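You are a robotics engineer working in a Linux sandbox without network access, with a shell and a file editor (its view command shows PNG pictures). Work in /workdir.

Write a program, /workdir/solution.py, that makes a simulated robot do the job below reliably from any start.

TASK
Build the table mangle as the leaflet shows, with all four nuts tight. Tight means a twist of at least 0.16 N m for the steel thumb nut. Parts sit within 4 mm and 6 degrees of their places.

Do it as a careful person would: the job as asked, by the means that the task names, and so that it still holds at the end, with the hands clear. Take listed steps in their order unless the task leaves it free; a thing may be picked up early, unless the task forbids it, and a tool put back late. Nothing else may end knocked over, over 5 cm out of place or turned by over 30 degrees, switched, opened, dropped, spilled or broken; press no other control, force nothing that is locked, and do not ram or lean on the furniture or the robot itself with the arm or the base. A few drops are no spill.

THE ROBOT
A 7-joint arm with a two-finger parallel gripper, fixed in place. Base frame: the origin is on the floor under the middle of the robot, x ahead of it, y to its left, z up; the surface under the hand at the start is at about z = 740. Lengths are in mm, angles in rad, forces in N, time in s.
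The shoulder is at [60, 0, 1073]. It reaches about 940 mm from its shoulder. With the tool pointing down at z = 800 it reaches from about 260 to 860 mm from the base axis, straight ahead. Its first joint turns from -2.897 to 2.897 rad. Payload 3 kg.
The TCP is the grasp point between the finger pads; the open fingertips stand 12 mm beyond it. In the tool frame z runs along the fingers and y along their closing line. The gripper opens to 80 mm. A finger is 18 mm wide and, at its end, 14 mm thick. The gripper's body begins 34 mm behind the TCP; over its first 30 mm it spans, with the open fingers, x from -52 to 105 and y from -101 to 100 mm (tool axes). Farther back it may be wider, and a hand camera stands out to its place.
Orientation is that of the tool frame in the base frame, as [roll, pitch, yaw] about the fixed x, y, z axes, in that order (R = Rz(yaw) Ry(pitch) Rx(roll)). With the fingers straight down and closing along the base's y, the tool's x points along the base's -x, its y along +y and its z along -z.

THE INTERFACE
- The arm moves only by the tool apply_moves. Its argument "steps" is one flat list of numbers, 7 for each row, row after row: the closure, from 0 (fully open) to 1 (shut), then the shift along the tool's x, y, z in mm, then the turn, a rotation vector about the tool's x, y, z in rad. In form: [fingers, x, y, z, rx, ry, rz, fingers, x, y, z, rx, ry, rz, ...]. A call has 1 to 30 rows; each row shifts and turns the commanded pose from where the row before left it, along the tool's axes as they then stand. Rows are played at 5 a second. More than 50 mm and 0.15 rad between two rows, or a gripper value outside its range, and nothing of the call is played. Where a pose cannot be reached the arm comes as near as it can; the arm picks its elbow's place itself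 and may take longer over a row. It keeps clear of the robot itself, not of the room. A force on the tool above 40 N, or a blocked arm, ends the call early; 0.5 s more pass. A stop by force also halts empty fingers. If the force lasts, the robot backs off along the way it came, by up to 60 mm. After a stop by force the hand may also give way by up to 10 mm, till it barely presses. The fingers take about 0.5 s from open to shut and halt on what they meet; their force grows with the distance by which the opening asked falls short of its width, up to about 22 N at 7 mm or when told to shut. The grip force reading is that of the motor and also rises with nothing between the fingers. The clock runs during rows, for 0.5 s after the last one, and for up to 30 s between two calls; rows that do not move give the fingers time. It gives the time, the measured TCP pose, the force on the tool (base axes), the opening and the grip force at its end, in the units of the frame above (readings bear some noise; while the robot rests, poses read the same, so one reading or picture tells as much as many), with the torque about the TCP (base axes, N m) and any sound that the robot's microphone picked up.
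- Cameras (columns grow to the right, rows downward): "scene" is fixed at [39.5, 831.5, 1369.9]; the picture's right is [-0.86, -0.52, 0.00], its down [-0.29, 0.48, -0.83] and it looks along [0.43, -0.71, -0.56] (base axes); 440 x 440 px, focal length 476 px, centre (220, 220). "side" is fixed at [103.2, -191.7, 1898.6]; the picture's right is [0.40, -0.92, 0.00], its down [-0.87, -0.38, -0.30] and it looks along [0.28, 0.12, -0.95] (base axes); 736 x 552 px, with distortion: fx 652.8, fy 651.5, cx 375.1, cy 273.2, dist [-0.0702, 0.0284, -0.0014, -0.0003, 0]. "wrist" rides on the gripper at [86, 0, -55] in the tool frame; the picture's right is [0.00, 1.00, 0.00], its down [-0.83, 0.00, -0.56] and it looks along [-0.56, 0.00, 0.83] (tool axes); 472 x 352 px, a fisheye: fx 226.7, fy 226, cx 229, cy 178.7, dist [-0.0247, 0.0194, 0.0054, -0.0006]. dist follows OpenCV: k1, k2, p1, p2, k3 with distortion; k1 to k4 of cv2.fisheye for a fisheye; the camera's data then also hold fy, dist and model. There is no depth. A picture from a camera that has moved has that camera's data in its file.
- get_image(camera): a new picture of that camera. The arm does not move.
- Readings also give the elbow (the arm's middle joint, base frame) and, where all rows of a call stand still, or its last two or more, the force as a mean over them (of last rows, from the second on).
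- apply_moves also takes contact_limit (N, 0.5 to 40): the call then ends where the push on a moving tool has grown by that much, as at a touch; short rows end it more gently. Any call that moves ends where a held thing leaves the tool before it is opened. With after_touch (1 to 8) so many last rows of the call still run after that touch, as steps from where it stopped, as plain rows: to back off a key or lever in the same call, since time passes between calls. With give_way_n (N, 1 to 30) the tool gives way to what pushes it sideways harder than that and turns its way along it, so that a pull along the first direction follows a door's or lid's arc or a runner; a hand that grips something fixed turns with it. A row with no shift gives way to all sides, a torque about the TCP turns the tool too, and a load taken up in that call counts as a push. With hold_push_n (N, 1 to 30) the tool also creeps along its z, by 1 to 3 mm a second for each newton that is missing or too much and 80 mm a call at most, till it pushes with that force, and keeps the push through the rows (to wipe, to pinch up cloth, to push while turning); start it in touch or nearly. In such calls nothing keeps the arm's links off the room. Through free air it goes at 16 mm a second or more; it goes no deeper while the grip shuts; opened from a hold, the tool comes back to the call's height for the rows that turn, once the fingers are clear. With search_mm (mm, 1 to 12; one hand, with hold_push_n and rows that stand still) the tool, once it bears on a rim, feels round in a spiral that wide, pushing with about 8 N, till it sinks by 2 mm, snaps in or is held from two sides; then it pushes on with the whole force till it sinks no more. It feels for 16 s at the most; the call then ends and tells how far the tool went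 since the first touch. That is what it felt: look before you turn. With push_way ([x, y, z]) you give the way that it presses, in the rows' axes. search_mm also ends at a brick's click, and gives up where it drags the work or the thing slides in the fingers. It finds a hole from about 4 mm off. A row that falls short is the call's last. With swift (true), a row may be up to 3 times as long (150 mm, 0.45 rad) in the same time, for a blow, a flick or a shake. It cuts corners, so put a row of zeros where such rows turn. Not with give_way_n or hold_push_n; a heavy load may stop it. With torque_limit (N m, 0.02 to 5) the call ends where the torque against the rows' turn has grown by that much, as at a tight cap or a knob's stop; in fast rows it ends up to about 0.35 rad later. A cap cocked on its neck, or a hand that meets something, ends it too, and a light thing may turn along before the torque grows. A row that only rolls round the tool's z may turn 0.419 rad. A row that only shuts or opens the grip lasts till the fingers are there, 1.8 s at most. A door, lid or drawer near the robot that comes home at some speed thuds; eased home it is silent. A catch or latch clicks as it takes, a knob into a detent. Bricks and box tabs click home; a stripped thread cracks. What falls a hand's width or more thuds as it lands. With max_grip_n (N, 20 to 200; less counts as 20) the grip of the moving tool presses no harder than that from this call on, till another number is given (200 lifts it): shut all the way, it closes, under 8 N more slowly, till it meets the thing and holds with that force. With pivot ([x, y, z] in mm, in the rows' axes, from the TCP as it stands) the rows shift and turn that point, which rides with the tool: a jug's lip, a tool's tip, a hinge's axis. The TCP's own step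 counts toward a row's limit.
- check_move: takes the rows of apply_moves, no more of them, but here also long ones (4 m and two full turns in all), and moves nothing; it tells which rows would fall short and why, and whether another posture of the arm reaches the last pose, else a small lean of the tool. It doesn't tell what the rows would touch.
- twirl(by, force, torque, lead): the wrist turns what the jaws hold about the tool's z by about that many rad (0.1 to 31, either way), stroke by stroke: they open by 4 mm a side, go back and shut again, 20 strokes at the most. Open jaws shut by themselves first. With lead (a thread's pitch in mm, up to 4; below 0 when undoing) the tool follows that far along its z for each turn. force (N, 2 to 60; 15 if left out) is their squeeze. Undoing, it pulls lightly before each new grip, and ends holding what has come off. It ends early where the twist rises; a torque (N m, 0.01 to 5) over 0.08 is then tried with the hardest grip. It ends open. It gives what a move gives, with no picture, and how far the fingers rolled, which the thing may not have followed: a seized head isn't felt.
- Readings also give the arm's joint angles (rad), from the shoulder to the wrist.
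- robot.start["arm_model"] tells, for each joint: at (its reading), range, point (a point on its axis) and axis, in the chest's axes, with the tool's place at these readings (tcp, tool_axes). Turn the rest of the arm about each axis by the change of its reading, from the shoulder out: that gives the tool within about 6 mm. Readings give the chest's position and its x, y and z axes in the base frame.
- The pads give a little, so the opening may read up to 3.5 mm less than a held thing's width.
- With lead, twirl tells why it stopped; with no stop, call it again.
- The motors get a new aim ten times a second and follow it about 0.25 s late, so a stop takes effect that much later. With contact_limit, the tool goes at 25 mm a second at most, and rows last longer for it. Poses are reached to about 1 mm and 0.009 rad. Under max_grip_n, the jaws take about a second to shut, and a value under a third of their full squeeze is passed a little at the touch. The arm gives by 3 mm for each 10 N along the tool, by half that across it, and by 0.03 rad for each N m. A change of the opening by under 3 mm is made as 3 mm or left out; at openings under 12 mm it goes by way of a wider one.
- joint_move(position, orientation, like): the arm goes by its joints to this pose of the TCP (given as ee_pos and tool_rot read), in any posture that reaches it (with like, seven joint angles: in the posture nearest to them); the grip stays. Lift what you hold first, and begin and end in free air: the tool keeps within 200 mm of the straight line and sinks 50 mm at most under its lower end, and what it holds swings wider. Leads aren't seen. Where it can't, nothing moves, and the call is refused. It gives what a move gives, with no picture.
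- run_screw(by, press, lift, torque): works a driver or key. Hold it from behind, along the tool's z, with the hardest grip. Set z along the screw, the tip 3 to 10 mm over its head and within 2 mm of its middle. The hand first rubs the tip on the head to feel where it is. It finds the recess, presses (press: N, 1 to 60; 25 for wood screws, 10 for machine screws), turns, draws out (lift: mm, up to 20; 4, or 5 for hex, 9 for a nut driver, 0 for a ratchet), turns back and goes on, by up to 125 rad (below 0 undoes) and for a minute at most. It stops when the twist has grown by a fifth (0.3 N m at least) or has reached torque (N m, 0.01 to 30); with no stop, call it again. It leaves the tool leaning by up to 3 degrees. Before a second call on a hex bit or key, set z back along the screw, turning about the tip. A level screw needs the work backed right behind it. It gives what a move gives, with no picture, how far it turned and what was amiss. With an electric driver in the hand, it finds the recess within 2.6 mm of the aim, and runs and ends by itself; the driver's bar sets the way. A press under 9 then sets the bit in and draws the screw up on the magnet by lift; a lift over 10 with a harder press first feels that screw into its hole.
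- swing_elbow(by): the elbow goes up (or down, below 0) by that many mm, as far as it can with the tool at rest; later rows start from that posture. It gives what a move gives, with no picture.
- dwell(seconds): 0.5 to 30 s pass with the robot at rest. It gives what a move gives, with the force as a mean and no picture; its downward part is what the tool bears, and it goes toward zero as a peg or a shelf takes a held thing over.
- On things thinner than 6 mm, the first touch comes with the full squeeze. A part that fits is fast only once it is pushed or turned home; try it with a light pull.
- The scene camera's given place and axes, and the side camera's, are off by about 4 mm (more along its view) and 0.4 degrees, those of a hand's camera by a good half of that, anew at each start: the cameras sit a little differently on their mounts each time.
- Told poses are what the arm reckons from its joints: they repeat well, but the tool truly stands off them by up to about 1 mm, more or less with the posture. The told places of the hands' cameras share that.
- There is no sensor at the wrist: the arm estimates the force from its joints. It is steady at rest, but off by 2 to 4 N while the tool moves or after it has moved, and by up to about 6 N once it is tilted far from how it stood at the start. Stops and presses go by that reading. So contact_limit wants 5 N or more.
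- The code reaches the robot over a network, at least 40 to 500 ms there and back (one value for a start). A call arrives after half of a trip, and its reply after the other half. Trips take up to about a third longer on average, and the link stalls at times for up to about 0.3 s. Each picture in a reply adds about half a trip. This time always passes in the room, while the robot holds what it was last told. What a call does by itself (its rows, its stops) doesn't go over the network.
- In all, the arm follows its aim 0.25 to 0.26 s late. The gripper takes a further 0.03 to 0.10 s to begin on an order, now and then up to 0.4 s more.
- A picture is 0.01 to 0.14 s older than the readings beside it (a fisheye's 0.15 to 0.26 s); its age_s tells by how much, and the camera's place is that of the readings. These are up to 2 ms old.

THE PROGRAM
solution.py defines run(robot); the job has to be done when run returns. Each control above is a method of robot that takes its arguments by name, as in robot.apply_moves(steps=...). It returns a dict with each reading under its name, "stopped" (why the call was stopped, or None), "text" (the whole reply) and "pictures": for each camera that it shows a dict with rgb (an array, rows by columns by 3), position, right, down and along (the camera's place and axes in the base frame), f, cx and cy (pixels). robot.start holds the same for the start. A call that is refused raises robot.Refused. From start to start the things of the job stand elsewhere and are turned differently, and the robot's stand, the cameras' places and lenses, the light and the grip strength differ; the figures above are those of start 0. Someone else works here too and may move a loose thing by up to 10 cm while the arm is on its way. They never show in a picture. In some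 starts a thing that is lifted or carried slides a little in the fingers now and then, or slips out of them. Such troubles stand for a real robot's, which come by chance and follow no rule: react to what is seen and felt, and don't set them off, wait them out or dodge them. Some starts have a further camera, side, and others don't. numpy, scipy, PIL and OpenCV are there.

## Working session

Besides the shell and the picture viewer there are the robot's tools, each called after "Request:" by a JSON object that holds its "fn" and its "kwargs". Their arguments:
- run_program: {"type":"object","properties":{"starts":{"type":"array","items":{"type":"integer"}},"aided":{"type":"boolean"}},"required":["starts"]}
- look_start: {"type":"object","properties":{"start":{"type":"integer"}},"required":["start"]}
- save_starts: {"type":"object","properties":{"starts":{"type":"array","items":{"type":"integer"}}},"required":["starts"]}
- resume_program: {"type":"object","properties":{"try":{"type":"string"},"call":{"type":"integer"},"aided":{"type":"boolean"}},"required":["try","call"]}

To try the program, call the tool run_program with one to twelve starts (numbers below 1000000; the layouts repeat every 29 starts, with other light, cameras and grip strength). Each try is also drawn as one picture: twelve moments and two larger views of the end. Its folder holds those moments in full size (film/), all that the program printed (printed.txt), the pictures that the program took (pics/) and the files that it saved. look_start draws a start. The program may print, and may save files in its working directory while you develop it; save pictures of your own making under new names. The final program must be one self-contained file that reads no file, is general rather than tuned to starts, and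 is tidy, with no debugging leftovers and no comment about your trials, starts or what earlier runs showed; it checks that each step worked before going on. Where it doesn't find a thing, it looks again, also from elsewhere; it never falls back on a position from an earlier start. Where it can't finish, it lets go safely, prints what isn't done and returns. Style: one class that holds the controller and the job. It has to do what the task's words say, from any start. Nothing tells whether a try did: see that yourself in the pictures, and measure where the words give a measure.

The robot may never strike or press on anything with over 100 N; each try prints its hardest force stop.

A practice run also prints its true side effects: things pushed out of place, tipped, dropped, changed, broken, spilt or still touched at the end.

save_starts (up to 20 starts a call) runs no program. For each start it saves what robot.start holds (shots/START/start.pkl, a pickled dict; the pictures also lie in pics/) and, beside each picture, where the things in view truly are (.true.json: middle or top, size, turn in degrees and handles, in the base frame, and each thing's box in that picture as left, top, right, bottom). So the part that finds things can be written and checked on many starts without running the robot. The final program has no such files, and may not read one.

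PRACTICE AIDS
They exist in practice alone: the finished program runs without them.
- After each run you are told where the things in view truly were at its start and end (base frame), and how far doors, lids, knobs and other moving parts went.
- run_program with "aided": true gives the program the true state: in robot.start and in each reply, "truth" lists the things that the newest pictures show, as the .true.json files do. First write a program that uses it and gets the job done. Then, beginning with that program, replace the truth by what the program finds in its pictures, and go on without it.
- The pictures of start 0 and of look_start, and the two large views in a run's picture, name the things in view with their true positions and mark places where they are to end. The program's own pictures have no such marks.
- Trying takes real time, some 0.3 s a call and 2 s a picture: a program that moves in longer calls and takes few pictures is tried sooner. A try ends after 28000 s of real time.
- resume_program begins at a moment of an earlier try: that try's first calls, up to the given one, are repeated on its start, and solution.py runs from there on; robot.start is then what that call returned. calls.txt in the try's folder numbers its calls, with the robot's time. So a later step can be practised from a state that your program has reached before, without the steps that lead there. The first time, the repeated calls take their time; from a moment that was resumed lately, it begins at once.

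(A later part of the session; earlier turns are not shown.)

```bash
cd /workdir; cat dev/src/g_job.py
```

```text
# ---------------------------------------------------------------- the job

def is_at(T, place):
    return T is not None and (np.array(gap_between(T, place)) < (3, 4 * DEG)).all()


class Setback(Exception):
    """Something went wrong that a fresh look and another try may mend."""


class MangleBuilder:
    def __init__(self, robot):
        self.robot = robot
        self.bias = np.zeros(3)  # of the tool's told place against the camera's
        self.read(robot.start)
        self.aim = self.tool
        self.closure = max(0.0, 1 - self.opening / 80)
        self.mount = np.eye(4)
        self.base = None
        self.fixed = []  # fixtures, and parts that are built in
        self.loose = []
        self.held = None  # its pose is in the tool's frame
        self.lost = []  # places where something went missing
        self.outline = None  # the stretch of table that the kit was laid out on
        self.left = list(STEPS)
        self.unconfirmed = False  # whether the last of the fixed parts is yet to be seen on its seat

    # ------------------------------------------------------------ moving

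    def read(self, reply):
        self.reply = reply
        self.tool = pose(reply["ee_pos"] - self.bias, Rotation.from_euler("xyz", reply["tool_rot"]).as_matrix())
        self.opening, self.joints = reply["gripper_width"], np.array(reply["joint angles"])

    def rows(self, poses):
        steps = [inv(last) @ T for last, T in zip([self.aim] + poses, poses)]
        return [float(value) for step in steps for value in (self.closure, *step[:3, 3], *rotvec(step[:3, :3]))]

    def play(self, poses, **options):
        """Moves through the poses. Returns False where a touch ends the move; any other stop is a setback."""
        for i in range(0, len(poses), 30):
            start, chunk = self.aim, poses[i:i + 30]
            self.read(self.robot.apply_moves(steps=self.rows(chunk), **options))
            stop = self.reply["stopped"] or next((key for key in self.reply if key.startswith("out of reach")), None)
            log('play', len(chunk), options, stop, self.tool[:3, 3], (self.tool[:3,3]-chunk[-1][:3,3]), self.opening, self.reply['wrist_force'], *[l for l in self.reply['text'].split('\n') if 'heard' in l])
            if stop and "row's line" in stop:
                self.aim = min(line(start, chunk[-1], 0.1), key=lambda T: gap_between(T, self.tool)[0])
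                return False
            if stop:
                self.aim = self.tool
                if "left the tool" in stop:
                    self.lose_hold()
                raise Setback(stop)
            self.aim = chunk[-1]
        return True

    def trim(self):
        """In free air, half of what the arm misses its aim by is taken to be lasting."""
        self.aim = between(self.aim, self.tool, 0.5)

    def go(self, goal, pace, limit=None):
        """Moves straight to a pose, `pace` mm a row. With a limit it returns False at a touch of that force."""
        return self.play(line(self.aim, goal, pace, 0.05) + [goal], **({"contact_limit": limit} if limit else {}))

    def settle(self, goal):
        """Takes the tool to a pose close by and trims off what it misses that pose by."""
        for _ in range(3):
            self.go(goal, 8)
            self.trim()
            distance, angle = gap_between(self.tool, goal)
            if distance < 0.7 and angle < 0.007:
                break

    def open_to(self, opening, **options):
        closure = float(np.clip(1 - opening / 80, 0, 1))
        if abs(closure - self.closure) > 0.01:
            self.closure = closure
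            self.play([self.aim] * 3, **options)

    def obstacles(self, but=None):
        return solids_of([thing for thing in self.fixed + self.loose if thing is not but])

    def mover(self):
        solids = [hand(round(self.opening))]
        return joined(solids + [solids_of([self.held])] if self.held else solids)

    def travel(self, goal):
        """Goes to a pose round all known things. Returns False, short of it, where there is no way."""
        if not self.held and abs(self.joints[2]) > 0.7:
            self.unwind()
        return self.follow_route(goal) or not self.held and self.unwind() and self.follow_route(goal)

    def unwind(self):
        """The elbow creeps sideways from move to move. High over the table, this sets the arm back in one plane."""
        bearing = to_polar(self.aim)[0]
        home = from_polar((bearing, 470, 1060, np.pi, 0, 0))[0]
        if np.abs(self.joints[[2, 4]]).max() < 0.25 or not self.follow_route(home):
            return False
        self.read(self.robot.joint_move(position=self.reply["ee_pos"], orientation=self.reply["tool_rot"],
                                        like=[float(bearing), -0.2, 0, 2.35, 0, 1.0, 0]))
        log('unwound', self.joints, self.tool[:3, 3] - home[:3, 3], self.reply['stopped'])
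        self.aim = self.tool
        return True

    def in_reach(self, poses):
        return "would fall short" not in self.robot.check_move(steps=self.rows(poses))

    def follow_route(self, goal):
        route = plan_route(self.aim, goal, self.mover(), self.obstacles(), self.held is not None)
        if route is None:
            log('no route')
            return False
        poses = paced(self.aim, route, 28 if self.held else 42) + [goal] * 2
        for i in range(0, len(poses), 30):
            if not self.in_reach(poses[i:i + 30]):
                log('would fall short')
                return False
            self.play(poses[i:i + 30])
        self.trim()
        return True

    def withdraw(self):
        """Lifts the hand straight up till it has room, as far as the arm can."""
        poses = np.array([shifted(self.aim, Z * by) for by in np.arange(10, 150, 5.0)])
        room = np.where(spare_reach(poses) > 0, room_at(poses, self.mover(), self.obstacles()), -99)
        with suppress(Setback):
            self.go(poses[np.argmax(np.minimum(room, 16))], 10)

    # ------------------------------------------------------------ seeing

    def look(self):
        picture = self.robot.get_image(camera="wrist")["pictures"]["wrist"]
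        tool = camera_pose(picture) @ inv(LENS)
        drift = (self.tool - tool)[:3, 3]
        self.bias, self.tool, self.aim = self.bias + drift, shifted(self.tool, -drift), shifted(self.aim, -drift)
        view = make_view(picture, solids_at(joined([fingers(round(self.opening)), PALM]), tool))
        view.tool, view.pose = tool, view.told @ self.mount
        return view if self.base is None else sort_colours(view, self.base)

    def look_at(self, point, distance, spin=np.pi):
        """A list of one view of the point, or an empty one where the hand cannot get to see it."""
        self.open_to(80)
        for T in vantages(point, distance, self.obstacles(), spin)[:5]:
            if self.travel(T):
                return [self.look()]
        return []

    def over_base(self, x, y, z, direction, lean=(0, 0)):
        return self.base @ pose((x, y, z), rot(np.multiply((*lean, 0), DEG)) @ pointing_down(direction * DEG))

    def locate_base(self):
        """Finds the base, and from views all round it how the hand's camera sits on its mount."""
        views = [make_view(picture) for name, picture in self.robot.start["pictures"].items() if name in ("scene", "wrist")]
        self.fixed = [Record(kind="base", pose=pose((2000, 0, 0)))]
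        for bearing in (None, 0, 0.7, -0.7, 1.4, -1.4):
            if bearing is not None and self.travel(from_polar((bearing, 480, 1075, np.pi, 0, 0))[0]):
                views.append(self.look())
            self.base = find_base(views)
            if self.base is not None and self.calibrate():
                return
        raise Setback("the base was not found")

    def calibrate(self):
        self.fixed = [Record(kind="base", pose=self.base)]
        if not self.travel(self.over_base(-20, 0, 300, 180)):
            return False
        first = self.look()
        self.base = find_base([first])
        result = self.base is not None and fit(SHAPES["base"], self.base, [first], (8, 8, 0, 0, 0, 0.03), search=10)
        log('base', result)
        if not result or result.score < 0.35:
            return False
        self.base = self.fixed[0].pose = result.pose
        views = []
        for direction, lean in ((180, (0, 18)), (180, (0, -15)), (180, (18, 0)), (180, (-18, 0)), (110, (0, 0)), (180, (0, 0)),
                                (230, (0, 0)), (280, (0, 0)), (330, (0, 0))):
            T = self.over_base(-10, 0, 205, direction, lean)
            if spare_reach(T)[0] > 10 and self.travel(T):
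                views.append(self.look())
        result = fit_mount(self.base, self.mount, views)
        log('calibrated', len(views), result.score, result.pose[:3, 3], heading(result.pose) / DEG, result.mount[:3, 3], rotvec(result.mount[:3, :3]) / DEG)
        if result.score < 0.45:
            return False
        self.base, self.mount = result.pose, result.mount
        self.fixed = [Record(kind="base", pose=self.base)]
        for view in [first] + views:
            view.pose = view.told @ self.mount
            sort_colours(view, self.base)
        leaflet = find_leaflet([first] + views, self.base)
        log('leaflet', leaflet and (leaflet.score, (inv(self.base) @ leaflet.pose)[:3, 3]))
        if leaflet:
            self.fixed.append(Record(kind="leaflet", pose=leaflet.pose))
        return True

    def missing(self, kind):
        return sum(seat.kind == kind for seat in self.left) - sum(thing.kind == kind for thing in self.loose + [self.held] if thing)

    def take_stock(self, views, tumbled=False):
        """Forgets loose parts that the views show to be gone, and adds those that they show anew."""
        for thing in list(self.loose):
            shape, others = SHAPES[thing.kind], [other for other in self.fixed + self.loose if other is not thing]
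            near = [view for view in views if np.linalg.norm(view.pose[:3, 3] - thing.pose[:3, 3]) < 380]
            match, sighted = outline_match(shape, thing.pose[None], near, [evidence(view, shape.colour, others) for view in near])
            if sighted[0] > 0.5 and match[0] < -0.3 and refine(thing.kind, thing.pose, near, others).score < 0.6:
                log('gone', thing.kind, match, sighted)
                self.forget(thing)
        for kind in SHAPES:
            while self.missing(kind) > 0:
                found = [find_part(kind, views, self.fixed + self.loose, aslant) for aslant in (False, True)[:1 + tumbled]]
                best = max(filter(None, found), key=lambda result: result.merit - 0.1 * result.tumbled, default=None)
                if best is None:
                    break
                log('found', kind, '%.2f' % best.merit, best.tumbled, best.pose[:3, 3], best.pose[2, :3])
                self.add_loose(kind, best.pose, best.tumbled)

    def add_loose(self, kind, T, tumbled=False):
        self.loose.append(Record(kind=kind, pose=righted(SHAPES[kind], T), tumbled=tumbled, tried=[], checked=False))
        if kind == "crank roller" and not tumbled and abs(T[2, 3] - TABLE - RACK_HEIGHT) < 4:
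            self.fixed = [thing for thing in self.fixed if thing.kind != "rack"] + [Record(kind="rack", pose=self.loose[-1].pose)]

    def forget(self, thing):
        self.loose = [other for other in self.loose if other is not thing]
        self.lost.append(thing.pose[:3, 3])

    def survey(self, kinds, enough):
        """Looks the table over, from up to three sides, till `enough` holds for what is missing of each kind."""
        for spin, distance in ((180, 320), (300, 270), (90, 270)):
            if all(enough(kind) for kind in kinds):
                return
            views = []
            for x, y in ((-150, 160), (-150, 460), (90, 460), (90, 160), (90, -160), (90, -460), (-150, -460), (-150, -160)):
                views += self.look_at(moved(self.base, (x, y, 0)), distance, spin * DEG)
            self.take_stock(views)

    def take_inventory(self):
        self.survey(SHAPES, lambda kind: not self.missing(kind))
        points = np.concatenate([moved(thing.pose, SHAPES[thing.kind].hull) for thing in self.fixed[:1] + self.loose])
        self.outline = ConvexHull(points[:, :2]).equations

    def search(self, kind):
        """Looks for missing parts of this kind: where things went missing, then all over the table."""
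        while self.lost and self.missing(kind):
            point, views = self.lost.pop() * (1, 1, 0) + TABLE * Z, []
            for spin in (180, 270, 90, 360):
                views += self.look_at(point, 260, spin * DEG)
                if len(views) > 1 and self.missing(kind):
                    self.take_stock(views, tumbled=True)
                if not self.missing(kind):
                    break
        self.survey([kind], lambda kind: any(thing.kind == kind for thing in self.loose))

    # ------------------------------------------------------------ taking and laying down

    def grips(self, thing, choices):
        """The usable ones of a loose part's grips, less those that have failed."""
        grips = usable_grips(choices(SHAPES[thing.kind], thing.pose), self.obstacles(thing))
        return [grip for grip in grips if all(np.dot(gap_between(grip.tool, T), (1, 40)) > 4 for T in thing.tried)]

    def take(self, thing, grip):
        """Comes in over a loose part, looks at it again, grips it and lifts it. Returns False if it cannot get there."""
        shape = SHAPES[thing.kind]
        log('TAKE', thing.kind, (inv(self.base) @ thing.pose)[:3, 3], 'w', grip.width, grip.opening, 'lean %.0f' % np.degrees(np.arccos(min(1, -grip.tool[2, 2]))), 'cost %.1f' % grip.cost)
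        thing.tried.append(grip.tool)
        self.open_to(grip.opening)
        if not (self.travel(backed(grip.tool, HOVER)) and self.in_reach(line(self.aim, grip.tool, 10))):
            return False
        view = self.look()
        self.take_stock([view])
        others = [other for other in self.fixed + self.loose if other is not thing]
        result = refine(thing.kind, thing.pose, [view], others, thing.tumbled)
        log('hover', '%.2f %.2f' % (result.merit, result.score), result.pose[:3, 3] - thing.pose[:3, 3])
        if result.score < 0.4 or all(other is not thing for other in self.loose):
            self.forget(thing)
            raise Setback(f"the {thing.kind} is not where it was")
        tool = result.pose @ inv(thing.pose) @ grip.tool
        thing.pose = result.pose
        if gap_between(tool, grip.tool)[1] > 1:
            thing.tried = []
            raise Setback(f"the {thing.kind} lies another way round")
        room, spare = approach_room(tool[None], grip.opening, solids_of(others))
        if room[0] < 1 or spare[0] < 0:
            raise Setback(f"no room round the {thing.kind}")
        self.settle(backed(tool, 38))
        if not self.go(backed(tool, 5), 4, 12):
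            raise Setback(f"the fingers met something at the {thing.kind}")
< truncated lines 288-386 >
...eless > 4:
                break
        return False

    def clear_the_way(self):
        """Moves loose parts away from the base if the growing mangle would shut them in."""
        for thing in [thing for thing in self.loose if not thing.checked]:
            shape, later = SHAPES[thing.kind], self.solids_before(thing.kind)
            thing.checked = (bool(usable_grips(building_grips(shape, thing.pose), later, 5))
                             or any(grip.cost < 7 for grip in usable_grips(other_grips(shape, thing.pose), later, 5)))
            if not thing.checked and any(other is thing for other in self.loose):
                log('CLEAR', thing.kind)
                self.move_aside(thing)

    def in_the_way(self, thing):
        """The loose parts that hinder that grip on a part which the fewest of them hinder."""
        shape, others = SHAPES[thing.kind], [other for other in self.loose if other is not thing]
        grips = usable_grips(building_grips(shape, thing.pose) + other_grips(shape, thing.pose), solids_of(self.fixed))
        hindering = [[other for other in others if approach_room(grip.tool[None], grip.opening, solids_of([other]))[0][0] < 3]
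                     for grip in grips[:12]]
        return min(filter(None, hindering), key=len, default=[])

    def fetch(self, kind):
        """Takes up a part of this kind with a grip that is fit for building."""
        for _ in range(6):
            if self.missing(kind):
                self.search(kind)
            things = [thing for thing in self.loose if thing.kind == kind]
            if not things:
                raise Setback(f"no {kind} was found")
            options = [(thing, grip) for thing in things for grip in self.grips(thing, building_grips)]
            if any(self.take(*option) for option in sorted(options, key=lambda option: option[1].cost)):
                return
            if not (any(self.move_aside(thing) for thing in things)
                    or any(self.move_aside(other) for thing in things for other in self.in_the_way(thing))):
                break
        for thing in things:
            self.forget(thing)
        raise Setback(f"the {kind} cannot be taken up")

    # ------------------------------------------------------------ building

    def aim_at(self, seat, height):
        """Brings the held part this high over its seat and looks. Returns the tool's pose for the part on its seat."""
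        shape = SHAPES[self.held.kind]
        self.held.pose = righted(shape, self.held.pose, -Z)
        place = inv(self.base) @ seat_for(shape, self.base @ seat.pose, self.held.pose)
        goal = shifted(self.base @ place @ inv(self.held.pose), Z * height)
        if gap_between(self.aim, goal)[0] > 15 and not self.travel(goal):
            raise Setback(f"no way to the base with the {seat.kind}")
        view = self.look()
        self.measure_hold(view)
        others = solids_of(self.fixed[1:] + [Record(kind=seat.kind, pose=view.tool @ self.held.pose)])
        result = fit(SHAPES["base"], self.base, [view], (0.7, 0.7, 0.3, 0, 0, 0.002), others=others)
        log('  base %.2f n%d' % (result.score, result.count), (result.pose @ place)[:3, 3] - (self.base @ place)[:3, 3])
        return (result.pose if result.score > 0.4 else self.base) @ place @ inv(self.held.pose)

    def let_go_height(self, goal):
        """How far over the goal the hand has to stop, lest its opened fingers touch the mangle."""
        heights = np.arange(0, 40, 1.0)
        opening = round(2 * SHAPES[self.held.kind].half[1] + 7)
        room = clearance(fingers(opening), [shifted(goal, Z * height) for height in heights], solids_of(self.fixed))
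        return heights[room < 0.5].max(initial=-1) + 1

    def held_bottom(self):
        """The height of the held part's underside over the table."""
        return (self.tool @ self.held.pose)[2, 3] - SHAPES[self.held.kind].half[2] - TABLE

    def feel_round(self):
        """Presses lightly and feels round in a spiral till the held part sinks in."""
        self.read(self.robot.apply_moves(steps=self.rows([self.aim] * 3), hold_push_n=8, search_mm=4))
        log('  feel', self.reply['stopped'], self.tool[:3, 3] - self.aim[:3, 3], self.reply.get('the tool went since the first touch'))
        self.aim = self.tool
        self.check_hold()

    def feel_past(self, edge):
        """Returns whether feeling round takes the held part past an edge at this height."""
        self.feel_round()
        return self.held_bottom() < edge - 4

    def thread(self, seat):
        """Brings the held part down over the tips of its rods. Returns the tool's pose for the part on its seat."""
        entry = ROD_TOP - seat.pose[2, 3] + SHAPES[seat.kind].half[2]
        for _ in range(3):
            goal = self.aim_at(seat, entry + 18)
            self.settle(shifted(goal, Z * (entry + 3)))
            if self.go(shifted(goal, Z * (entry - 6)), 1, 8):
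                return goal
            self.check_hold()
            if self.feel_past(ROD_TOP):
                return pose((*self.tool[:2, 3], goal[2, 3]), goal[:3, :3])
            self.go(shifted(goal, Z * (entry + 18)), 4)
        raise Setback(f"the {seat.kind} does not go on its rods")

    def put_on_rods(self, seat):
        goal = self.thread(seat)
        height = max(self.let_go_height(goal), TABLE + ROD_TOP - ROD_ROOM - goal[2, 3])
        log('  let go at', height)
        if not self.go(shifted(goal, Z * height), 2.5, 12) and self.held_bottom() > ROD_LEDGE - 4 and self.feel_past(ROD_LEDGE):
            self.go(pose((*self.tool[:2, 3], goal[2, 3] + height), goal[:3, :3]), 2.5, 12)
        self.check_hold()
        self.let_go(3.5)

    def lay_in(self, seat):
        """Lowers the pan or a roller between the rods."""
        entry = ROD_TOP + 18 - seat.pose[2, 3] + SHAPES[seat.kind].half[2]
        goal = self.aim_at(seat, entry)
        self.settle(shifted(goal, Z * entry))
        if not self.go(shifted(goal, Z * 33), 3, 12):
            raise Setback(f"the {seat.kind} met something above its seat")
        for attempt in range(3):
            goal = self.aim_at(seat, 33)
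            height = self.let_go_height(goal)
            low_enough = goal[2, 3] + height + (3 if seat.kind == "drip pan" else 7)
            self.settle(shifted(goal, Z * 30))
            self.go(shifted(goal, Z * height), 1.5, 10)
            log('  laid at', height, self.tool[:3, 3] - goal[:3, 3])
            if attempt and self.tool[2, 3] > low_enough:
                self.feel_round()
            if self.tool[2, 3] < low_enough:
                self.check_hold()
                return self.let_go(3.5)
            self.go(shifted(goal, Z * 33), 4)
        raise Setback(f"the {seat.kind} does not sink into its seat")

    def screw_on(self, seat):
        goal = self.thread(seat)
        self.go(shifted(goal, Z * (THREAD_LENGTH - 1)), 0.7, 8)
        self.check_hold()
        self.held = None
        self.tighten()
        log('  nut height', self.tool[2, 3] - goal[2, 3])

    def tighten(self):
        """Turns the nut between the fingers down till it is tight."""
        for torque in NUT_TORQUES:
            self.read(self.robot.twirl(by=22, force=15, torque=torque, lead=NUT_PITCH))
            log('twirl', self.reply['stopped'], self.tool[:3, 3], self.opening, [l for l in self.reply['text'].split('\n') if 'rolled' in l or 'heard' in l])
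            self.aim, self.closure = self.tool, 1 - self.opening / 80
            if "torque asked for" in (self.reply["stopped"] or ""):
                return
        raise Setback("the nut does not come tight")

    def hook_on(self, seat):
        """Hooks the board on its pegs aslant, as the roller leaves no room for a finger behind it."""
        goal = self.aim_at(seat, 125)
        pivot = self.base @ pose((PEG_X, 0, PEG_TOP))
        board = inv(pivot) @ shifted(goal @ self.held.pose, Z * (PEG_TOP - seat.pose[2, 3] + SHAPES[seat.kind].half[2]))
        held = self.held

        def aslant(*steps):
            """Tool poses from the board's slant in degrees and its place in front of and over the pegs."""
            return [pivot @ pose((-out, 0, up), rot(-Y * slant * DEG)) @ board @ inv(held.pose) for slant, out, up in steps]

        if not self.play(paced(self.aim, aslant((0, 22, 90), (0, 22, 28), (24, 4, 10)), 4, 0.05), contact_limit=12):
            raise Setback("the board met something above its pegs")
        self.measure_hold(self.look())
        self.settle(*aslant((24, 3, 7)))
        way = aslant((24, 0, 2), (24, 0, 0), (23, 0, -1.5), (22, 0, -3), (20, 0, -4), (18, 0, -5))
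        self.play(paced(self.aim, way, 1, 0.02), contact_limit=12)
        self.check_hold()
        self.let_go(2)
        self.play(paced(self.aim, [backed(self.aim, 16)] + aslant((0, 22, 28), (0, 22, 60)), 4, 0.05))

    # ------------------------------------------------------------ checking

    def inspect(self, seat):
        """Looks at a seat, from up to three sides. Returns the pose of the part on it or above it, or None."""
        shape, place = SHAPES[seat.kind], self.base @ seat.pose
        x, y, z = seat.pose[:3, 3]
        others, views, found = solids_of(self.fixed[:-1]), [], None
        free = shape.form in ("pan", "roller")
        spread = (1 + free, 1 + 2 * free, 3, 0.03 * (shape.half[0] > 50), 0.03 + 0.1 * (shape.form == "board"), 0.015 * free)
        rises = np.arange(0, 25 if shape.half[0] > 50 else ROD_TOP - z + shape.half[2] + 5, 6)
        starts = [place @ pose((slip, 0, rise)) for rise in rises for slip in (0, -4, 4, -8, 8, -13, 13)[:1 + 6 * free]]
        self.open_to(80)
        for stand in ((min(x, 0) - 55, 0.4 * y, 235, 180), (x, y + 50, 235, 90), (x, y - 50, 235, 270)):
            if self.travel(self.over_base(*stand)):
                views.append(self.look())
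                fits = [fit(shape, start, views, spread, self.base[:3, :3], others) for start in starts]
                best = max(fits, key=lambda result: result.score + 0.05 * (result is fits[0]))
                log('  seat %.2f first %.2f rest %.2f' % (best.score, fits[0].score, max(f.score for f in fits[2:])), 'n%d' % best.count, (inv(self.base) @ best.pose)[:3, 3] - seat.pose[:3, 3], '%.1f deg' % (gap_between(best.pose, place)[1] / DEG), 'match %.1f' % outline_match(shape, best.pose[None], views, [evidence(view, shape.colour, self.fixed[:-1]) for view in views])[0][0])
                found = best.pose if best.score > 0.45 else None
                if is_at(found, place):
                    break
        if not views:
            raise Setback("no way to look at the mangle")
        return found

    def come_down(self, point, opening, limit):
        """Lowers the empty hand, between the rods if need be, to a point of the base's frame or to a touch."""
        self.open_to(opening)
        above = self.over_base(*point[:2], max(point[2], ROD_TOP) + 30, 180)
        if not self.travel(above):
            raise Setback("no way to the mangle")
        self.settle(above)
        return self.go(self.over_base(*point, 180), 2.5, limit)

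    def press_down(self, seat):
        """Nudges a part that has caught on its rods or pegs down to its seat."""
        shape = SHAPES[seat.kind]
        self.come_down(seat.pose[:3, 3] + (-9 * (shape.form == "board"), 0, shape.half[2] + FINGERTIP), 13, 15)
        self.withdraw()

    def tighten_at(self, T):
        """Grips the nut at T and turns it tight."""
        if not self.come_down(moved(inv(self.base), T[:3, 3]) + SHAPES["thumb nut"].grip + Z, 36, 10):
            raise Setback("the fingers met something at a nut")
        self.tighten()
        self.withdraw()

    def confirm(self, seat):
        """Makes sure that the part that was last let go is on its seat, or else counts it as loose again."""
        shape, place = SHAPES[seat.kind], self.base @ seat.pose
        self.withdraw()
        for _ in range(4):
            T = self.inspect(seat)
            if is_at(T, place):
                return
            if T is None or shape.form in ("pan", "roller"):
                break
            if seat.kind == "thumb nut":
                self.tighten_at(T)
            else:
                self.press_down(seat)
        self.fixed.pop()
        self.unconfirmed = False
        if T is None:
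            self.lost.append(place[:3, 3])
        else:
            self.add_loose(seat.kind, shifted(T, Z * max(0, place[2, 3] - T[2, 3])), True)
        raise Setback(f"the {seat.kind} is not on its seat")

    # ------------------------------------------------------------ the whole job

    def install(self, seat):
        self.clear_the_way()
        self.fetch(seat.kind)
        ways = {"pan": self.lay_in, "roller": self.lay_in, "board": self.hook_on}
        way = self.screw_on if seat.kind == "thumb nut" else ways.get(SHAPES[seat.kind].form, self.put_on_rods)
        try:
            way(seat)
        except Setback:  # a part that slips out right over its seat may well have come to rest on it
            log('setback in install')
            if self.held or np.linalg.norm((self.tool - self.base @ seat.pose)[:2, 3]) > 65:
                raise
        self.fixed.append(Record(kind=seat.kind, pose=self.base @ seat.pose))
        self.unconfirmed = True

    def build(self, seat):
        if not self.unconfirmed:
            self.install(seat)
        self.confirm(seat)
        self.unconfirmed = False
        self.left.pop(0)

    def recover(self):
        """Backs off, and lays down what the hand still holds."""
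        self.withdraw()
        if self.held:
            self.lay_aside()

    def persist(self, action, *details):
        """Does an action, and after a setback tries it again, several times."""
        for attempt in range(10):
            try:
                if attempt:
                    self.recover()
                return action(*details)
            except (Setback, self.robot.Refused) as setback:
                log('SETBACK', setback)
                trouble = setback
        raise Setback(trouble)

    def run(self):
        try:
            self.persist(self.locate_base)
            self.persist(self.take_inventory)
            for seat in STEPS:
                log('STEP', len(STEPS) - len(self.left), seat.kind, 'clock', self.reply['clock'])
                if seat.kind == "feed board":  # each nut may have eased its neighbour
                    for nut in [thing for thing in self.fixed if thing.kind == "thumb nut"]:
                        self.persist(self.tighten_at, nut.pose)
                self.persist(self.build, seat)
            log('Done')
        except Setback as setback:
            print(f"Gave up: {setback}.")
            print("Not built in:", ", ".join(seat.kind for seat in self.left))
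        with suppress(Setback, self.robot.Refused):
            self.recover()
            self.travel(self.over_base(-120, 0, 300, 180))


def run(robot):
    MangleBuilder(robot).run()
```

```bash
cd /workdir; sed -n 286,390p dev/src/g_job.py
```

```text
        if not self.go(backed(tool, 5), 4, 12):
            raise Setback(f"the fingers met something at the {thing.kind}")
        self.go(tool, 1.5, 10)
        self.open_to(0, max_grip_n=20 if thing.kind == "red buffer" else 200)
        if not -0.3 * grip.width < self.opening - grip.width < 2:
            self.open_to(grip.opening)
            raise Setback(f"the grip missed the {thing.kind}")
        in_hand = inv(self.tool) @ thing.pose
        in_hand[:3, 3] -= Y * (in_hand[1, 3] - (inv(tool) @ thing.pose)[1, 3])
        self.loose = [other for other in self.loose if other is not thing]
        self.held = Record(kind=thing.kind, pose=in_hand, width=self.opening, opening=grip.opening)
        self.go(backed(tool, 30), 8)
        self.check_hold()
        return True

    def lose_hold(self):
        if self.held:
            self.held = None
            self.lost.append(self.tool[:3, 3])

    def check_hold(self):
        if self.held is None or abs(self.opening - self.held.width) > 4:
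            self.lose_hold()
            raise Setback("the part slipped out")

    def measure_hold(self, view):
        """Finds from a view how the held part sits in the fingers. It may have slid, most likely downward."""
        self.check_hold()
        shape, start = SHAPES[self.held.kind], view.tool @ self.held.pose
        large = shape.form != "collar"  # one view does not tell how far off a small part is
        turn = 0.015 if shape.half[0] > 50 else 0.03 * large
        still, slid = (np.array((large * scale, 0.6, scale, 0.004, turn * scale, 0.004)) for scale in (0.7, 4))
        best = fit(shape, start, [view], still, view.tool[:3, :3])
        log('  hold %.2f n%d' % (best.score, best.count), (inv(view.tool) @ best.pose)[:3, 3] - self.held.pose[:3, 3], rotvec((inv(view.tool) @ best.pose)[:3, :3] @ self.held.pose[:3, :3].T) / DEG)
        deepest = FINGERTIP - 2.5 + shape.half[2] * (shape.form != "roller")
        for drop in np.arange(0, max(deepest - self.held.pose[2, 3], 1), 7):
            result = fit(shape, shifted(start, -Z * drop), [view], slid, view.tool[:3, :3], search=16)
            log('  slid %.2f n%d' % (result.score, result.count), (inv(view.tool) @ result.pose)[:3, 3] - self.held.pose[:3, 3], rotvec((inv(view.tool) @ result.pose)[:3, :3] @ self.held.pose[:3, :3].T) / DEG)
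            if result.score > best.score + 0.05 and (inv(view.tool) @ result.pose)[2, 3] < deepest:
                best = result
            if best.score > 0.55:
                break
        if best.score < 0.25:
            raise Setback(f"the {self.held.kind} sits badly in the fingers")
        self.held.pose = inv(view.tool) @ best.pose

    def solids_before(self, kind):
        """All that will stand on the table when the last part of this kind is due."""
        last = max(i for i, seat in enumerate(STEPS) if seat.kind == kind)
        return solids_of(self.fixed + [Record(kind=seat.kind, pose=self.base @ seat.pose) for seat in STEPS[:last]])

    def places(self, kind, in_hand, opening, near, most_turns, but=None):
        """Poses in which a held part can be laid down on a free stretch of table, the nearest first."""
        shape, obstacles = SHAPES[kind], self.obstacles(but)
        spots = moved(self.base, list(itertools.product(range(-210, 240, 20), range(-540, 560, 20), [0])))[:, :2]
        spots = spots[np.arctan2(spots[:, 1], spots[:, 0] - SHOULDER[0]) < MAST_BEARING]
        spots = spots[np.argsort(np.linalg.norm(spots - near[:2], axis=1))]
        later = joined([obstacles, self.solids_before(kind)])
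        for lay in ways_to_lay(shape, in_hand)[:2]:
            if lay.turns <= most_turns:
                yield from free_places(shape, lay, in_hand, opening, spots, self.outline, obstacles, later)

    def lay_aside(self):
        """Lays the held part down where it is easy to take up again."""
        kind, shape = self.held.kind, SHAPES[self.held.kind]
        for T in itertools.islice(self.places(kind, self.held.pose, self.held.opening, self.tool[:3, 3], 2), 0, 45, 3):
            tool = T @ inv(self.held.pose)
            if self.travel(shifted(tool, Z * 25)):
                break
        else:
            raise Setback(f"no place to lay the {kind}")
        log('LAY', kind, (inv(self.base) @ T)[:3, 3], T[2, :3])
        self.settle(shifted(tool, Z * 12))
        self.go(tool, 1.5, 10)
        self.check_hold()
        self.let_go()
        if abs(T[2, 2]) > 0.995:
            self.add_loose(kind, pose((*T[:2, 3], 0), rot(Z * heading(T))) @ shape.rests[-(shape.form == "roller")])
        else:
            self.lost.append(T[:3, 3])
        self.go(backed(tool, HOVER), 10)

    def let_go(self, gap=None):
        opening = self.held.opening if gap is None else 2 * SHAPES[self.held.kind].half[1] + 2 * gap
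        self.held = None
        self.open_to(opening)

    def move_aside(self, thing):
        """Moves a loose part to a better place, or turns it nearer upright. Returns False if no grip serves."""
        shape = SHAPES[thing.kind]
        turns = max(0, turns_to_upright(shape, thing.pose) - 1)
        options = [(grip, ways_to_lay(shape, inv(grip.tool) @ thing.pose)) for grip in self.grips(thing, other_grips)]
        options = [(grip.cost + lays[0].cost, grip) for grip, lays in options if lays and lays[0].turns <= turns]
        placeless = 0
        for _, grip in sorted(options, key=lambda option: option[0])[:80]:
            if next(self.places(thing.kind, inv(grip.tool) @ thing.pose, grip.opening, thing.pose[:3, 3], turns, thing), None) is None:
                placeless += 1
            elif self.take(thing, grip):
                self.lay_aside()
                return True
            if placeless > 4:
                break
        return False

    def clear_the_way(self):
```

```bash
cd /workdir; cat dev/src/f_grips.py dev/src/e_arm.py
```

```text
# ---------------------------------------------------------------- grips

HOVER = 60.0  # the hand comes in straight along its fingers from this far
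SKIM = 1.6  # the fingertips stay this far over what a part lies on
LEANS = (0, 15, -15, 27, -27, 37, -37, 46, -46, 60, -60)
TURNED_OVER = pose(R=rot(X * np.pi))
HALF_TURNS = [pose(), pose(R=rot(Z * np.pi))]


def backed(T, by):
    return T @ pose((0, 0, -by))


def righted(shape, T, up=Z):
    """The same part at the same place, its frame chosen as upright as its symmetry allows."""
    if shape.form == "roller":
        y = unit(np.cross(up, T[:3, 0]))
        return pose(T[:3, 3], np.c_[T[:3, 0], y, np.cross(T[:3, 0], y)])
    return T @ TURNED_OVER if shape.either_way_up and T[:3, 2] @ up < 0 else T


def building_grips(shape, T):
    """The grips with which a part lying at T can be built in."""
    if T[2, 2] < 0.97:
        return []
    turns = [(half, 0) for half in HALF_TURNS]
    if shape.form == "collar":
        turns = [(pose(R=rot(Z * angle)), 0) for angle in np.arange(0, 360, 15) * DEG]
    elif shape.form == "roller":
        turns = [(half @ pose(R=rot(X * roll * DEG)), abs(roll) / 8) for half in HALF_TURNS for roll in (0, -12, 12, -24, 24)]
    elif shape.half[0] > 50:
        turns = [(half @ pose(X * along), along / 8) for half in HALF_TURNS for along in (0, 18, 36)]
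    return [Record(tool=T @ turn @ pose(shape.grip, pointing_down(0)), width=2 * shape.half[1], cost=cost)
            for turn, cost in turns]


def closing_lines(shape, T):
    """The directions across which the fingers can take a part, with its widths there."""
    axes = T[:3, :3].T
    if shape.form == "roller":
        return [(rot(axes[0] * roll * DEG) @ axes[1], 2 * shape.half[1]) for roll in (0, -20, 20)]
    if shape.form == "collar":
        across = [axes.T @ out for out in ring(16)[:8]] if abs(axes[2, 2]) > 0.9 else [unit(np.cross(Z, axes[2]))]
        lines = [(way, 2 * shape.half[0]) for way in across] + [(axes[2], 2 * shape.half[2])]
    else:
        lines = [(way, 2 * half) for way, half in zip(axes, shape.half) if half < 39]
    return [(way, width) for way, width in lines if abs(way[2]) < 0.6]


def other_grips(shape, T):
    """Grips that only serve to move a part: leaning ones, off-centre ones, shallow ones and those by the ends."""
    hull = moved(T, shape.hull) - T[:3, 3]
    floor, grips = max(0, headroom(shape.solids, T[None])[0]) * (shape.form != "roller"), []
    for (way, width), side in itertools.product(closing_lines(shape, T), SIDES):
        y = side * way
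        x = unit(np.cross(Z, y))
        up, length = np.cross(y, x), np.abs(T[:3, :3].T @ x) @ shape.half
        top = 0 if shape.form == "roller" else np.max(hull @ up)
        for lean, along in itertools.product(LEANS, (0, 0.35, -0.35, 0.65, -0.65) if length > 30 else (0,)):
            tool = pose(T[:3, 3] + along * length * x + max(top - 14, 0) * up, np.c_[x, y, -up] @ rot(Y * lean * DEG))
            tips = headroom(fingers(round(width)), tool[None])[0]
            rises = [max(0, floor + SKIM - tips, SKIM - headroom(hand(80), tool[None])[0])]
            highest = T[2, 3] - TABLE + top * up[2] - 7 - tips
            if shape.form == "bar" and (abs(along) > 0.5 or width > 70) and highest > rises[0] + 4:
                rises.append(highest)
            cost = abs(lean) / 10 + abs(along) * length / 15 + 3 * (width > 70) + 8 * abs(y[2])
            grips += [Record(tool=shifted(tool, Z * rise), width=width, cost=cost + rise / 5)
                      for rise in rises if rise <= max(highest, 0) + 1e-6]
    return grips


def approach_room(tools, opening, obstacles):
    """For each tool pose, the least room and the least spare reach on the straight way in."""
    poses = np.concatenate([backed(tools, by) for by in (2.5, 15, 30, 45, HOVER)])
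    spare = spare_reach(poses).reshape(5, -1).min(0)
    return room_at(poses, hand(opening), obstacles).reshape(5, -1).min(0), spare


def usable_grips(grips, obstacles, least_room=2.5):
    """Those grips that the arm can get to, each with the opening to come in with; the best first."""
    usable = []
    for width in {grip.width for grip in grips}:
        left = [grip for grip in grips if grip.width == width]
        for gap in (7, 3.5):
            opening = round(min(width + 2 * gap, 80))
            room, spare = approach_room(np.array([grip.tool for grip in left]), opening, obstacles) if left else ([], [])
            for grip, r, s in zip(left, room, spare):
                if r >= least_room and s > 4:
                    roll = abs(posture(grip.tool)[1][0] + 0.4)
                    cost = grip.cost + 0.6 * max(0, 9 - r) + 0.15 * max(0, 20 - s) + 0.4 * roll + (gap < 5)
                    usable.append(Record(**{**vars(grip), "cost": cost}, opening=opening))
            left = [grip for grip, r, s in zip(left, room, spare) if r < 8 and s > 4]
    return sorted(usable, key=lambda grip: grip.cost)


def turns_to_upright(shape, T):
    """How many quarter turns a part lying roughly like T is from upright."""
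    up = righted(shape, T)[2, 2]
    return 0 if up > 0.75 else 1 if up > -0.75 else 2


def ways_to_lay(shape, in_hand):
    """Poses, above the origin, in which the hand can lay down a part that it holds; the best first.

    Each comes with its cost. A part that cannot be turned far enough is let go aslant, to tip the rest of the way."""
    way, options = in_hand[1, :3], []
    if shape.form == "roller":
        in_hand = righted(shape, in_hand, -Z)
        ups = [Z]
    else:
        ups = [sign * axis for axis in np.eye(3) for sign in SIDES if abs(axis @ way) < 0.3]
        if shape.form == "collar" and abs(way[2]) < 0.3:
            ups = [Z, -Z]
    for up, short in itertools.product(ups, (0, 9, -9, 18, -18)):
        y = unit(in_hand[1, :3] - (in_hand[1, :3] @ up) * up)
        R = rot(Y * short * DEG) @ np.array([np.cross(y, up), y, up])
        T = pose((0, 0, TABLE), R)
        tool = T @ inv(in_hand)
        rest = -headroom(shape.solids, T[None])[0]
        fall = max(0, SKIM - 0.5 - headroom(hand(40), tool[None])[0] - rest)
        lean = np.arccos(np.clip(-tool[2, 2], -1, 1)) / DEG
        if fall < 7 and lean < 62 and (short == 0 or lean > 20):
            turns = turns_to_upright(shape, T)
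            options.append(Record(pose=shifted(T, Z * (rest + fall)), turns=turns, cost=100 * turns + abs(short) / 3 + fall + lean / 10))
    return sorted(options, key=lambda option: option.cost)


def free_places(shape, lay, in_hand, opening, spots, outline, obstacles, later):
    """Poses at the spots, within an outline, where the hand can lay a part down and take it up again among `later` solids."""
    turned = np.array([pose(R=rot(Z * turn)) @ lay.pose for turn in np.arange(0, 360, 30) * DEG])
    overhang = (shape.hull @ np.swapaxes(turned[:, :2, :3], 1, 2) @ outline[:, :2].T).max(1) + outline[:, 2]
    for spot in spots:
        poses = pose((*spot, 0)) @ turned[(overhang + outline[:, :2] @ spot < 0).all(1)]
        poses = poses[clearance(shape.solids, poses, obstacles) >= 22 + 8 * (abs(lay.pose[2, 2]) < 0.995)]
        if len(poses):
            room, spare = approach_room(poses @ inv(in_hand), opening, obstacles)
            for i in np.argsort(np.abs(posture(poses @ inv(in_hand))[1] + 0.4)):
                rest = pose((*spot, 0), rot(Z * heading(poses[i]))) @ shape.rests[0]
                if room[i] > 8 and spare[i] > 15 and usable_grips(building_grips(shape, rest), later, 8):
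                    yield poses[i]


def seat_for(shape, seat, in_hand):
    """The part's pose on its seat, turned by its symmetry to suit the hand that holds it."""
    choices = [seat @ half for half in HALF_TURNS[:1 if shape is SHAPES["crank roller"] else 2]]
    if shape.form == "collar":
        choices = [seat @ half @ pose(R=rot(Z * heading(inv(in_hand))).T) for half in HALF_TURNS]
    return min(choices, key=lambda T: abs(posture(T @ inv(in_hand))[1][0] + 0.4))


# ---------------------------------------------------------------- the arm's reach

SHOULDER = np.array([60.0, 0.0, 1073.0])
UPPER_ARM, FOREARM, FOREARM_KINK = 326.6, 392.8, 12.1 * DEG
WRIST_BACK, WRIST_SIDE = 207.0, 88.0
MAST_BEARING = 108 * DEG  # farther round to the left, the arm comes near the robot's mast
STRETCH, ROLL = (218.0, 714.0), (-3.60, 2.03)
FOREARM_SOLIDS = bundle([box((-380, 50), (-55, 55), (-55, 55)), box((-200, 40), (55, 125), (-42, 42))])


def posture(poses):
    """For tool poses: the distance from shoulder to wrist, about where the last joint stands, and the forearm's poses.

    The more the tool is in line with the forearm, the less sure is the side on which the wrist will stand, so the
    forearm is given as expected and swung either way."""
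    poses = np.asarray(poses).reshape(-1, 4, 4)
    along, back = poses[:, :3, 2], poses[:, :3, 3] - WRIST_BACK * poses[:, :3, 2] - SHOULDER
    outward = unit(back * (1, 1, 0))

    def square(v, axis=along):
        return v - (v * axis).sum(1, keepdims=True) * axis

    side = unit(square(outward))
    for _ in range(3):
        wrist = back - WRIST_SIDE * side
        stretch = np.linalg.norm(wrist, axis=1)
        bend = np.arccos(np.clip((FOREARM ** 2 + stretch ** 2 - UPPER_ARM ** 2) / (2 * FOREARM * stretch), -1, 1))
        slope = (np.arcsin(wrist[:, 2] / stretch) - bend - FOREARM_KINK)[:, None]
        forearm = unit(wrist * (1, 1, 0)) * np.cos(slope) + Z * np.sin(slope)
        side = unit(square(forearm) * np.sign((forearm * side).sum(1, keepdims=True)) + 0.2 * square(outward))
    roll = np.arctan2((side * poses[:, :3, 1]).sum(1), -(side * poses[:, :3, 0]).sum(1))
    doubt = 0.22 / np.maximum(np.linalg.norm(square(forearm), axis=1, keepdims=True), 0.16)
    frames = np.tile(np.eye(4), (3, len(poses), 1, 1))
    for frame, swing in zip(frames, (0, doubt, -doubt)):
        swung = side * np.cos(swing) + np.cross(along, side) * np.sin(swing)
        left = unit(square(np.cross(swung, along), forearm))
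        frame[:, :3] = np.stack([forearm, left, np.cross(forearm, left), back - WRIST_SIDE * swung + SHOULDER], -1)
    return stretch, wrap(roll - np.mean(ROLL)) + np.mean(ROLL), frames.reshape(-1, 4, 4)


def spare_reach(poses):
    """How far, roughly in mm, each pose lies inside the arm's reach; below 0 it is out of reach."""
    stretch, roll, _ = posture(poses)
    return np.min([stretch - STRETCH[0], STRETCH[1] - stretch, 200 * (roll - ROLL[0]), 200 * (ROLL[1] - roll)], axis=0)


def headroom(solids, poses):
    """For each pose, the height of the solids' lowest point over the table."""
    up = poses[:, 2, :3]
    depth = np.abs(np.einsum("pj,sjk->psk", up, solids.R) * solids.half)
    depth = np.where(solids.round, np.hypot(depth[..., 0], depth[..., 1]), depth[..., 0] + depth[..., 1]) + depth[..., 2]
    return np.min(up @ solids.centre.T - depth, 1) + poses[:, 2, 3] - TABLE


def room_at(poses, mover, obstacles):
    """For each tool pose, the least room that the mover and the forearm have."""
    forearm = posture(poses)[2]
    arm = np.minimum(clearance(FOREARM_SOLIDS, forearm, obstacles), headroom(FOREARM_SOLIDS, forearm))
    return np.minimum(clearance(mover, poses, obstacles), arm.reshape(3, -1).min(0))


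def to_polar(T):
    """Bearing and radius from the shoulder, height, the tool's spin from the bearing, and its lean."""
    x, y, _ = T[:3, 3] - SHOULDER
    bearing = np.arctan2(y, x)
    lean = unit(np.cross(-Z, T[:3, 2])) * np.arccos(np.clip(-T[2, 2], -1, 1))
    middle = np.pi - posture(T)[1][0]
    spin = wrap(heading(rot(-lean) @ T[:3, :3]) - bearing - middle) + middle
    return np.r_[bearing, np.hypot(x, y), T[2, 3], spin, (rot(-Z * bearing) @ lean)[:2]]


def from_polar(values):
    values = np.atleast_2d(values)
    bearing, radius, z, spin = values.T[:4]
    poses = np.tile(np.eye(4), (len(values), 1, 1))
    poses[:, :3, :3] = rot(np.outer(bearing, Z)) @ rot(np.c_[values[:, 4:], 0 * z]) @ pointing_down(spin[:, None])
    poses[:, :3, 3] = np.c_[SHOULDER[0] + radius * np.cos(bearing), radius * np.sin(bearing), z]
    return poses


def line(start, goal, stride, turn=0.12):
    """Evenly spaced poses from just after the start to the goal."""
    distance, angle = gap_between(start, goal)
    count = int(max(1, np.ceil(distance / stride), np.ceil(angle / turn)))
    return [between(start, goal, share) for share in np.arange(1, count + 1) / count]


def cheapest_path(cost, lengths, start, goal):
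    """The cheapest way between two cells of a grid of costs whose cells have these lengths, or None."""
    index = np.arange(cost.size).reshape(cost.shape)
    froms, tos, weights = [], [], []
    for step in itertools.product((0, 1), (-1, 0, 1), (-1, 0, 1)):
        here = tuple(slice(max(0, -d), n - max(0, d)) for d, n in zip(step, cost.shape))
        there = tuple(slice(max(0, d), n - max(0, -d)) for d, n in zip(step, cost.shape))
        weight = (cost[here] + cost[there]) * (np.linalg.norm(np.multiply(step, lengths)) + 1e-6)
        open_ = np.isfinite(weight)
        froms.append(index[here][open_])
        tos.append(index[there][open_])
        weights.append(weight[open_])
    graph = csr_matrix((np.concatenate(weights), (np.concatenate(froms), np.concatenate(tos))), (cost.size,) * 2)
    before = csgraph.dijkstra(graph, indices=index[start], return_predecessors=True)[1]
    path = [index[goal]]
    while path[-1] != index[start]:
        if before[path[-1]] < 0:
            return None
        path.append(before[path[-1]])
    return path[::-1]


def plan_route(start, goal, mover, obstacles, laden):
    """Poses that take the tool round the obstacles. A laden hand stays low, so that a slip would do little harm."""
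    a, b = to_polar(start), to_polar(goal)
    b[0] = a[0] + wrap(b[0] - a[0])
    change = b - a
    across = np.hypot(change[0] * max(a[1], b[1]), change[1])
    count = int(max(across / 25, abs(change[2]) / 25, abs(change[3]) / 0.13, np.linalg.norm(change[4:]) / 0.1)) + 1
    rises, swerves = np.arange(-16, 22) * 15.0, np.arange(-4, 5) * 25.0
    ends = (0, 16, 4), (count, 16, 4)
    share = np.linspace(0, 1, count + 1)[:, None]
    for turning in (share, np.minimum(2 * share, 1), np.maximum(2 * share - 1, 0)):
        grid = np.zeros((count + 1, len(rises), len(swerves), 6))
        grid += np.c_[a[:3] + share * change[:3], a[3:] + turning * change[3:]][:, None, None]
        grid[..., 2] += rises[:, None]
        grid[..., 1] += swerves
        cells = grid.reshape(-1, 6)
        poses = from_polar(cells)
        spare = spare_reach(poses)
        room = np.full(len(poses), -1.0)
        lowest = headroom(mover, poses)
        usable = (spare >= min(0, *spare_reach([start, goal])) - 0.1) & (lowest > -3) & (cells[:, 2] < max(1080, a[2], b[2]) + 1)
        room[usable] = room_at(poses[usable], mover, obstacles)
        cost = (1 + 0.4 * (30 - room) + 0.5 * np.maximum(0, (30 if laden else 60) - lowest) + 0.2 * np.maximum(0, 15 - spare)
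                + np.maximum(lowest, 0) / (40 if laden else 600)).reshape(grid.shape[:3])
        room, usable = room.reshape(cost.shape), usable.reshape(cost.shape)
        allowed = usable & (room >= 12)
        for i, level, middle in ends:
            allowed[i, level:, middle] |= usable[i, level:, middle] & (room[i, level:, middle] >= room[i, level, middle] - 0.5)
        path = cheapest_path(np.where(allowed, cost, np.inf), (max(across / count, 10), 15, 25), *ends)
        if path is not None:
            points = cells[path]
            points[1:-1] = (points[:-2] + 2 * points[1:-1] + points[2:]) / 4
            return list(from_polar(points[1:]))
    return None


def paced(start, poses, stride, turn=0.14):
    """The way through the poses, cut into rows of about the given stride and turn."""
    fine = [start]
    for T in poses:
        fine += line(fine[-1], T, stride / 4, turn / 4)
    rows = [start]
    for T, following in zip(fine[1:], fine[2:]):
        distance, angle = gap_between(rows[-1], following)
        if distance > stride or angle > turn:
            rows.append(T)
    return rows[1:] + [fine[-1]]


def vantages(point, distance, obstacles, spin=np.pi):
    """Tool poses from which the hand's camera has the point in mid view; steep looks with a spin near this one first."""
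    x, y, _ = point - SHOULDER
    leans = np.array([(0, 0), (0, 15), (0, -15), (0, 30), (0, -30), (15, 0), (-15, 0)]) * DEG
    values = np.array([(np.arctan2(y, x), 0, 0, turn, *lean) for turn in np.arange(90, 361, 30) * DEG for lean in leans])
    poses = from_polar(values)
    sight = poses[:, :3, :3] @ unit((-0.42, 0, 1))
    poses[:, :3, 3] = point - distance * sight - poses[:, :3, :3] @ LENS[:3, 3]
    cost = np.arccos(-sight[:, 2]) + 0.4 * np.linalg.norm(values[:, 4:], axis=1) + 0.3 * np.abs(values[:, 3] - spin)
    good = (spare_reach(poses) > 15) & (room_at(poses, hand(80), obstacles) > 20) & (headroom(hand(80), poses) > 60)
    return [poses[i] for i in np.argsort(cost) if good[i]]
```

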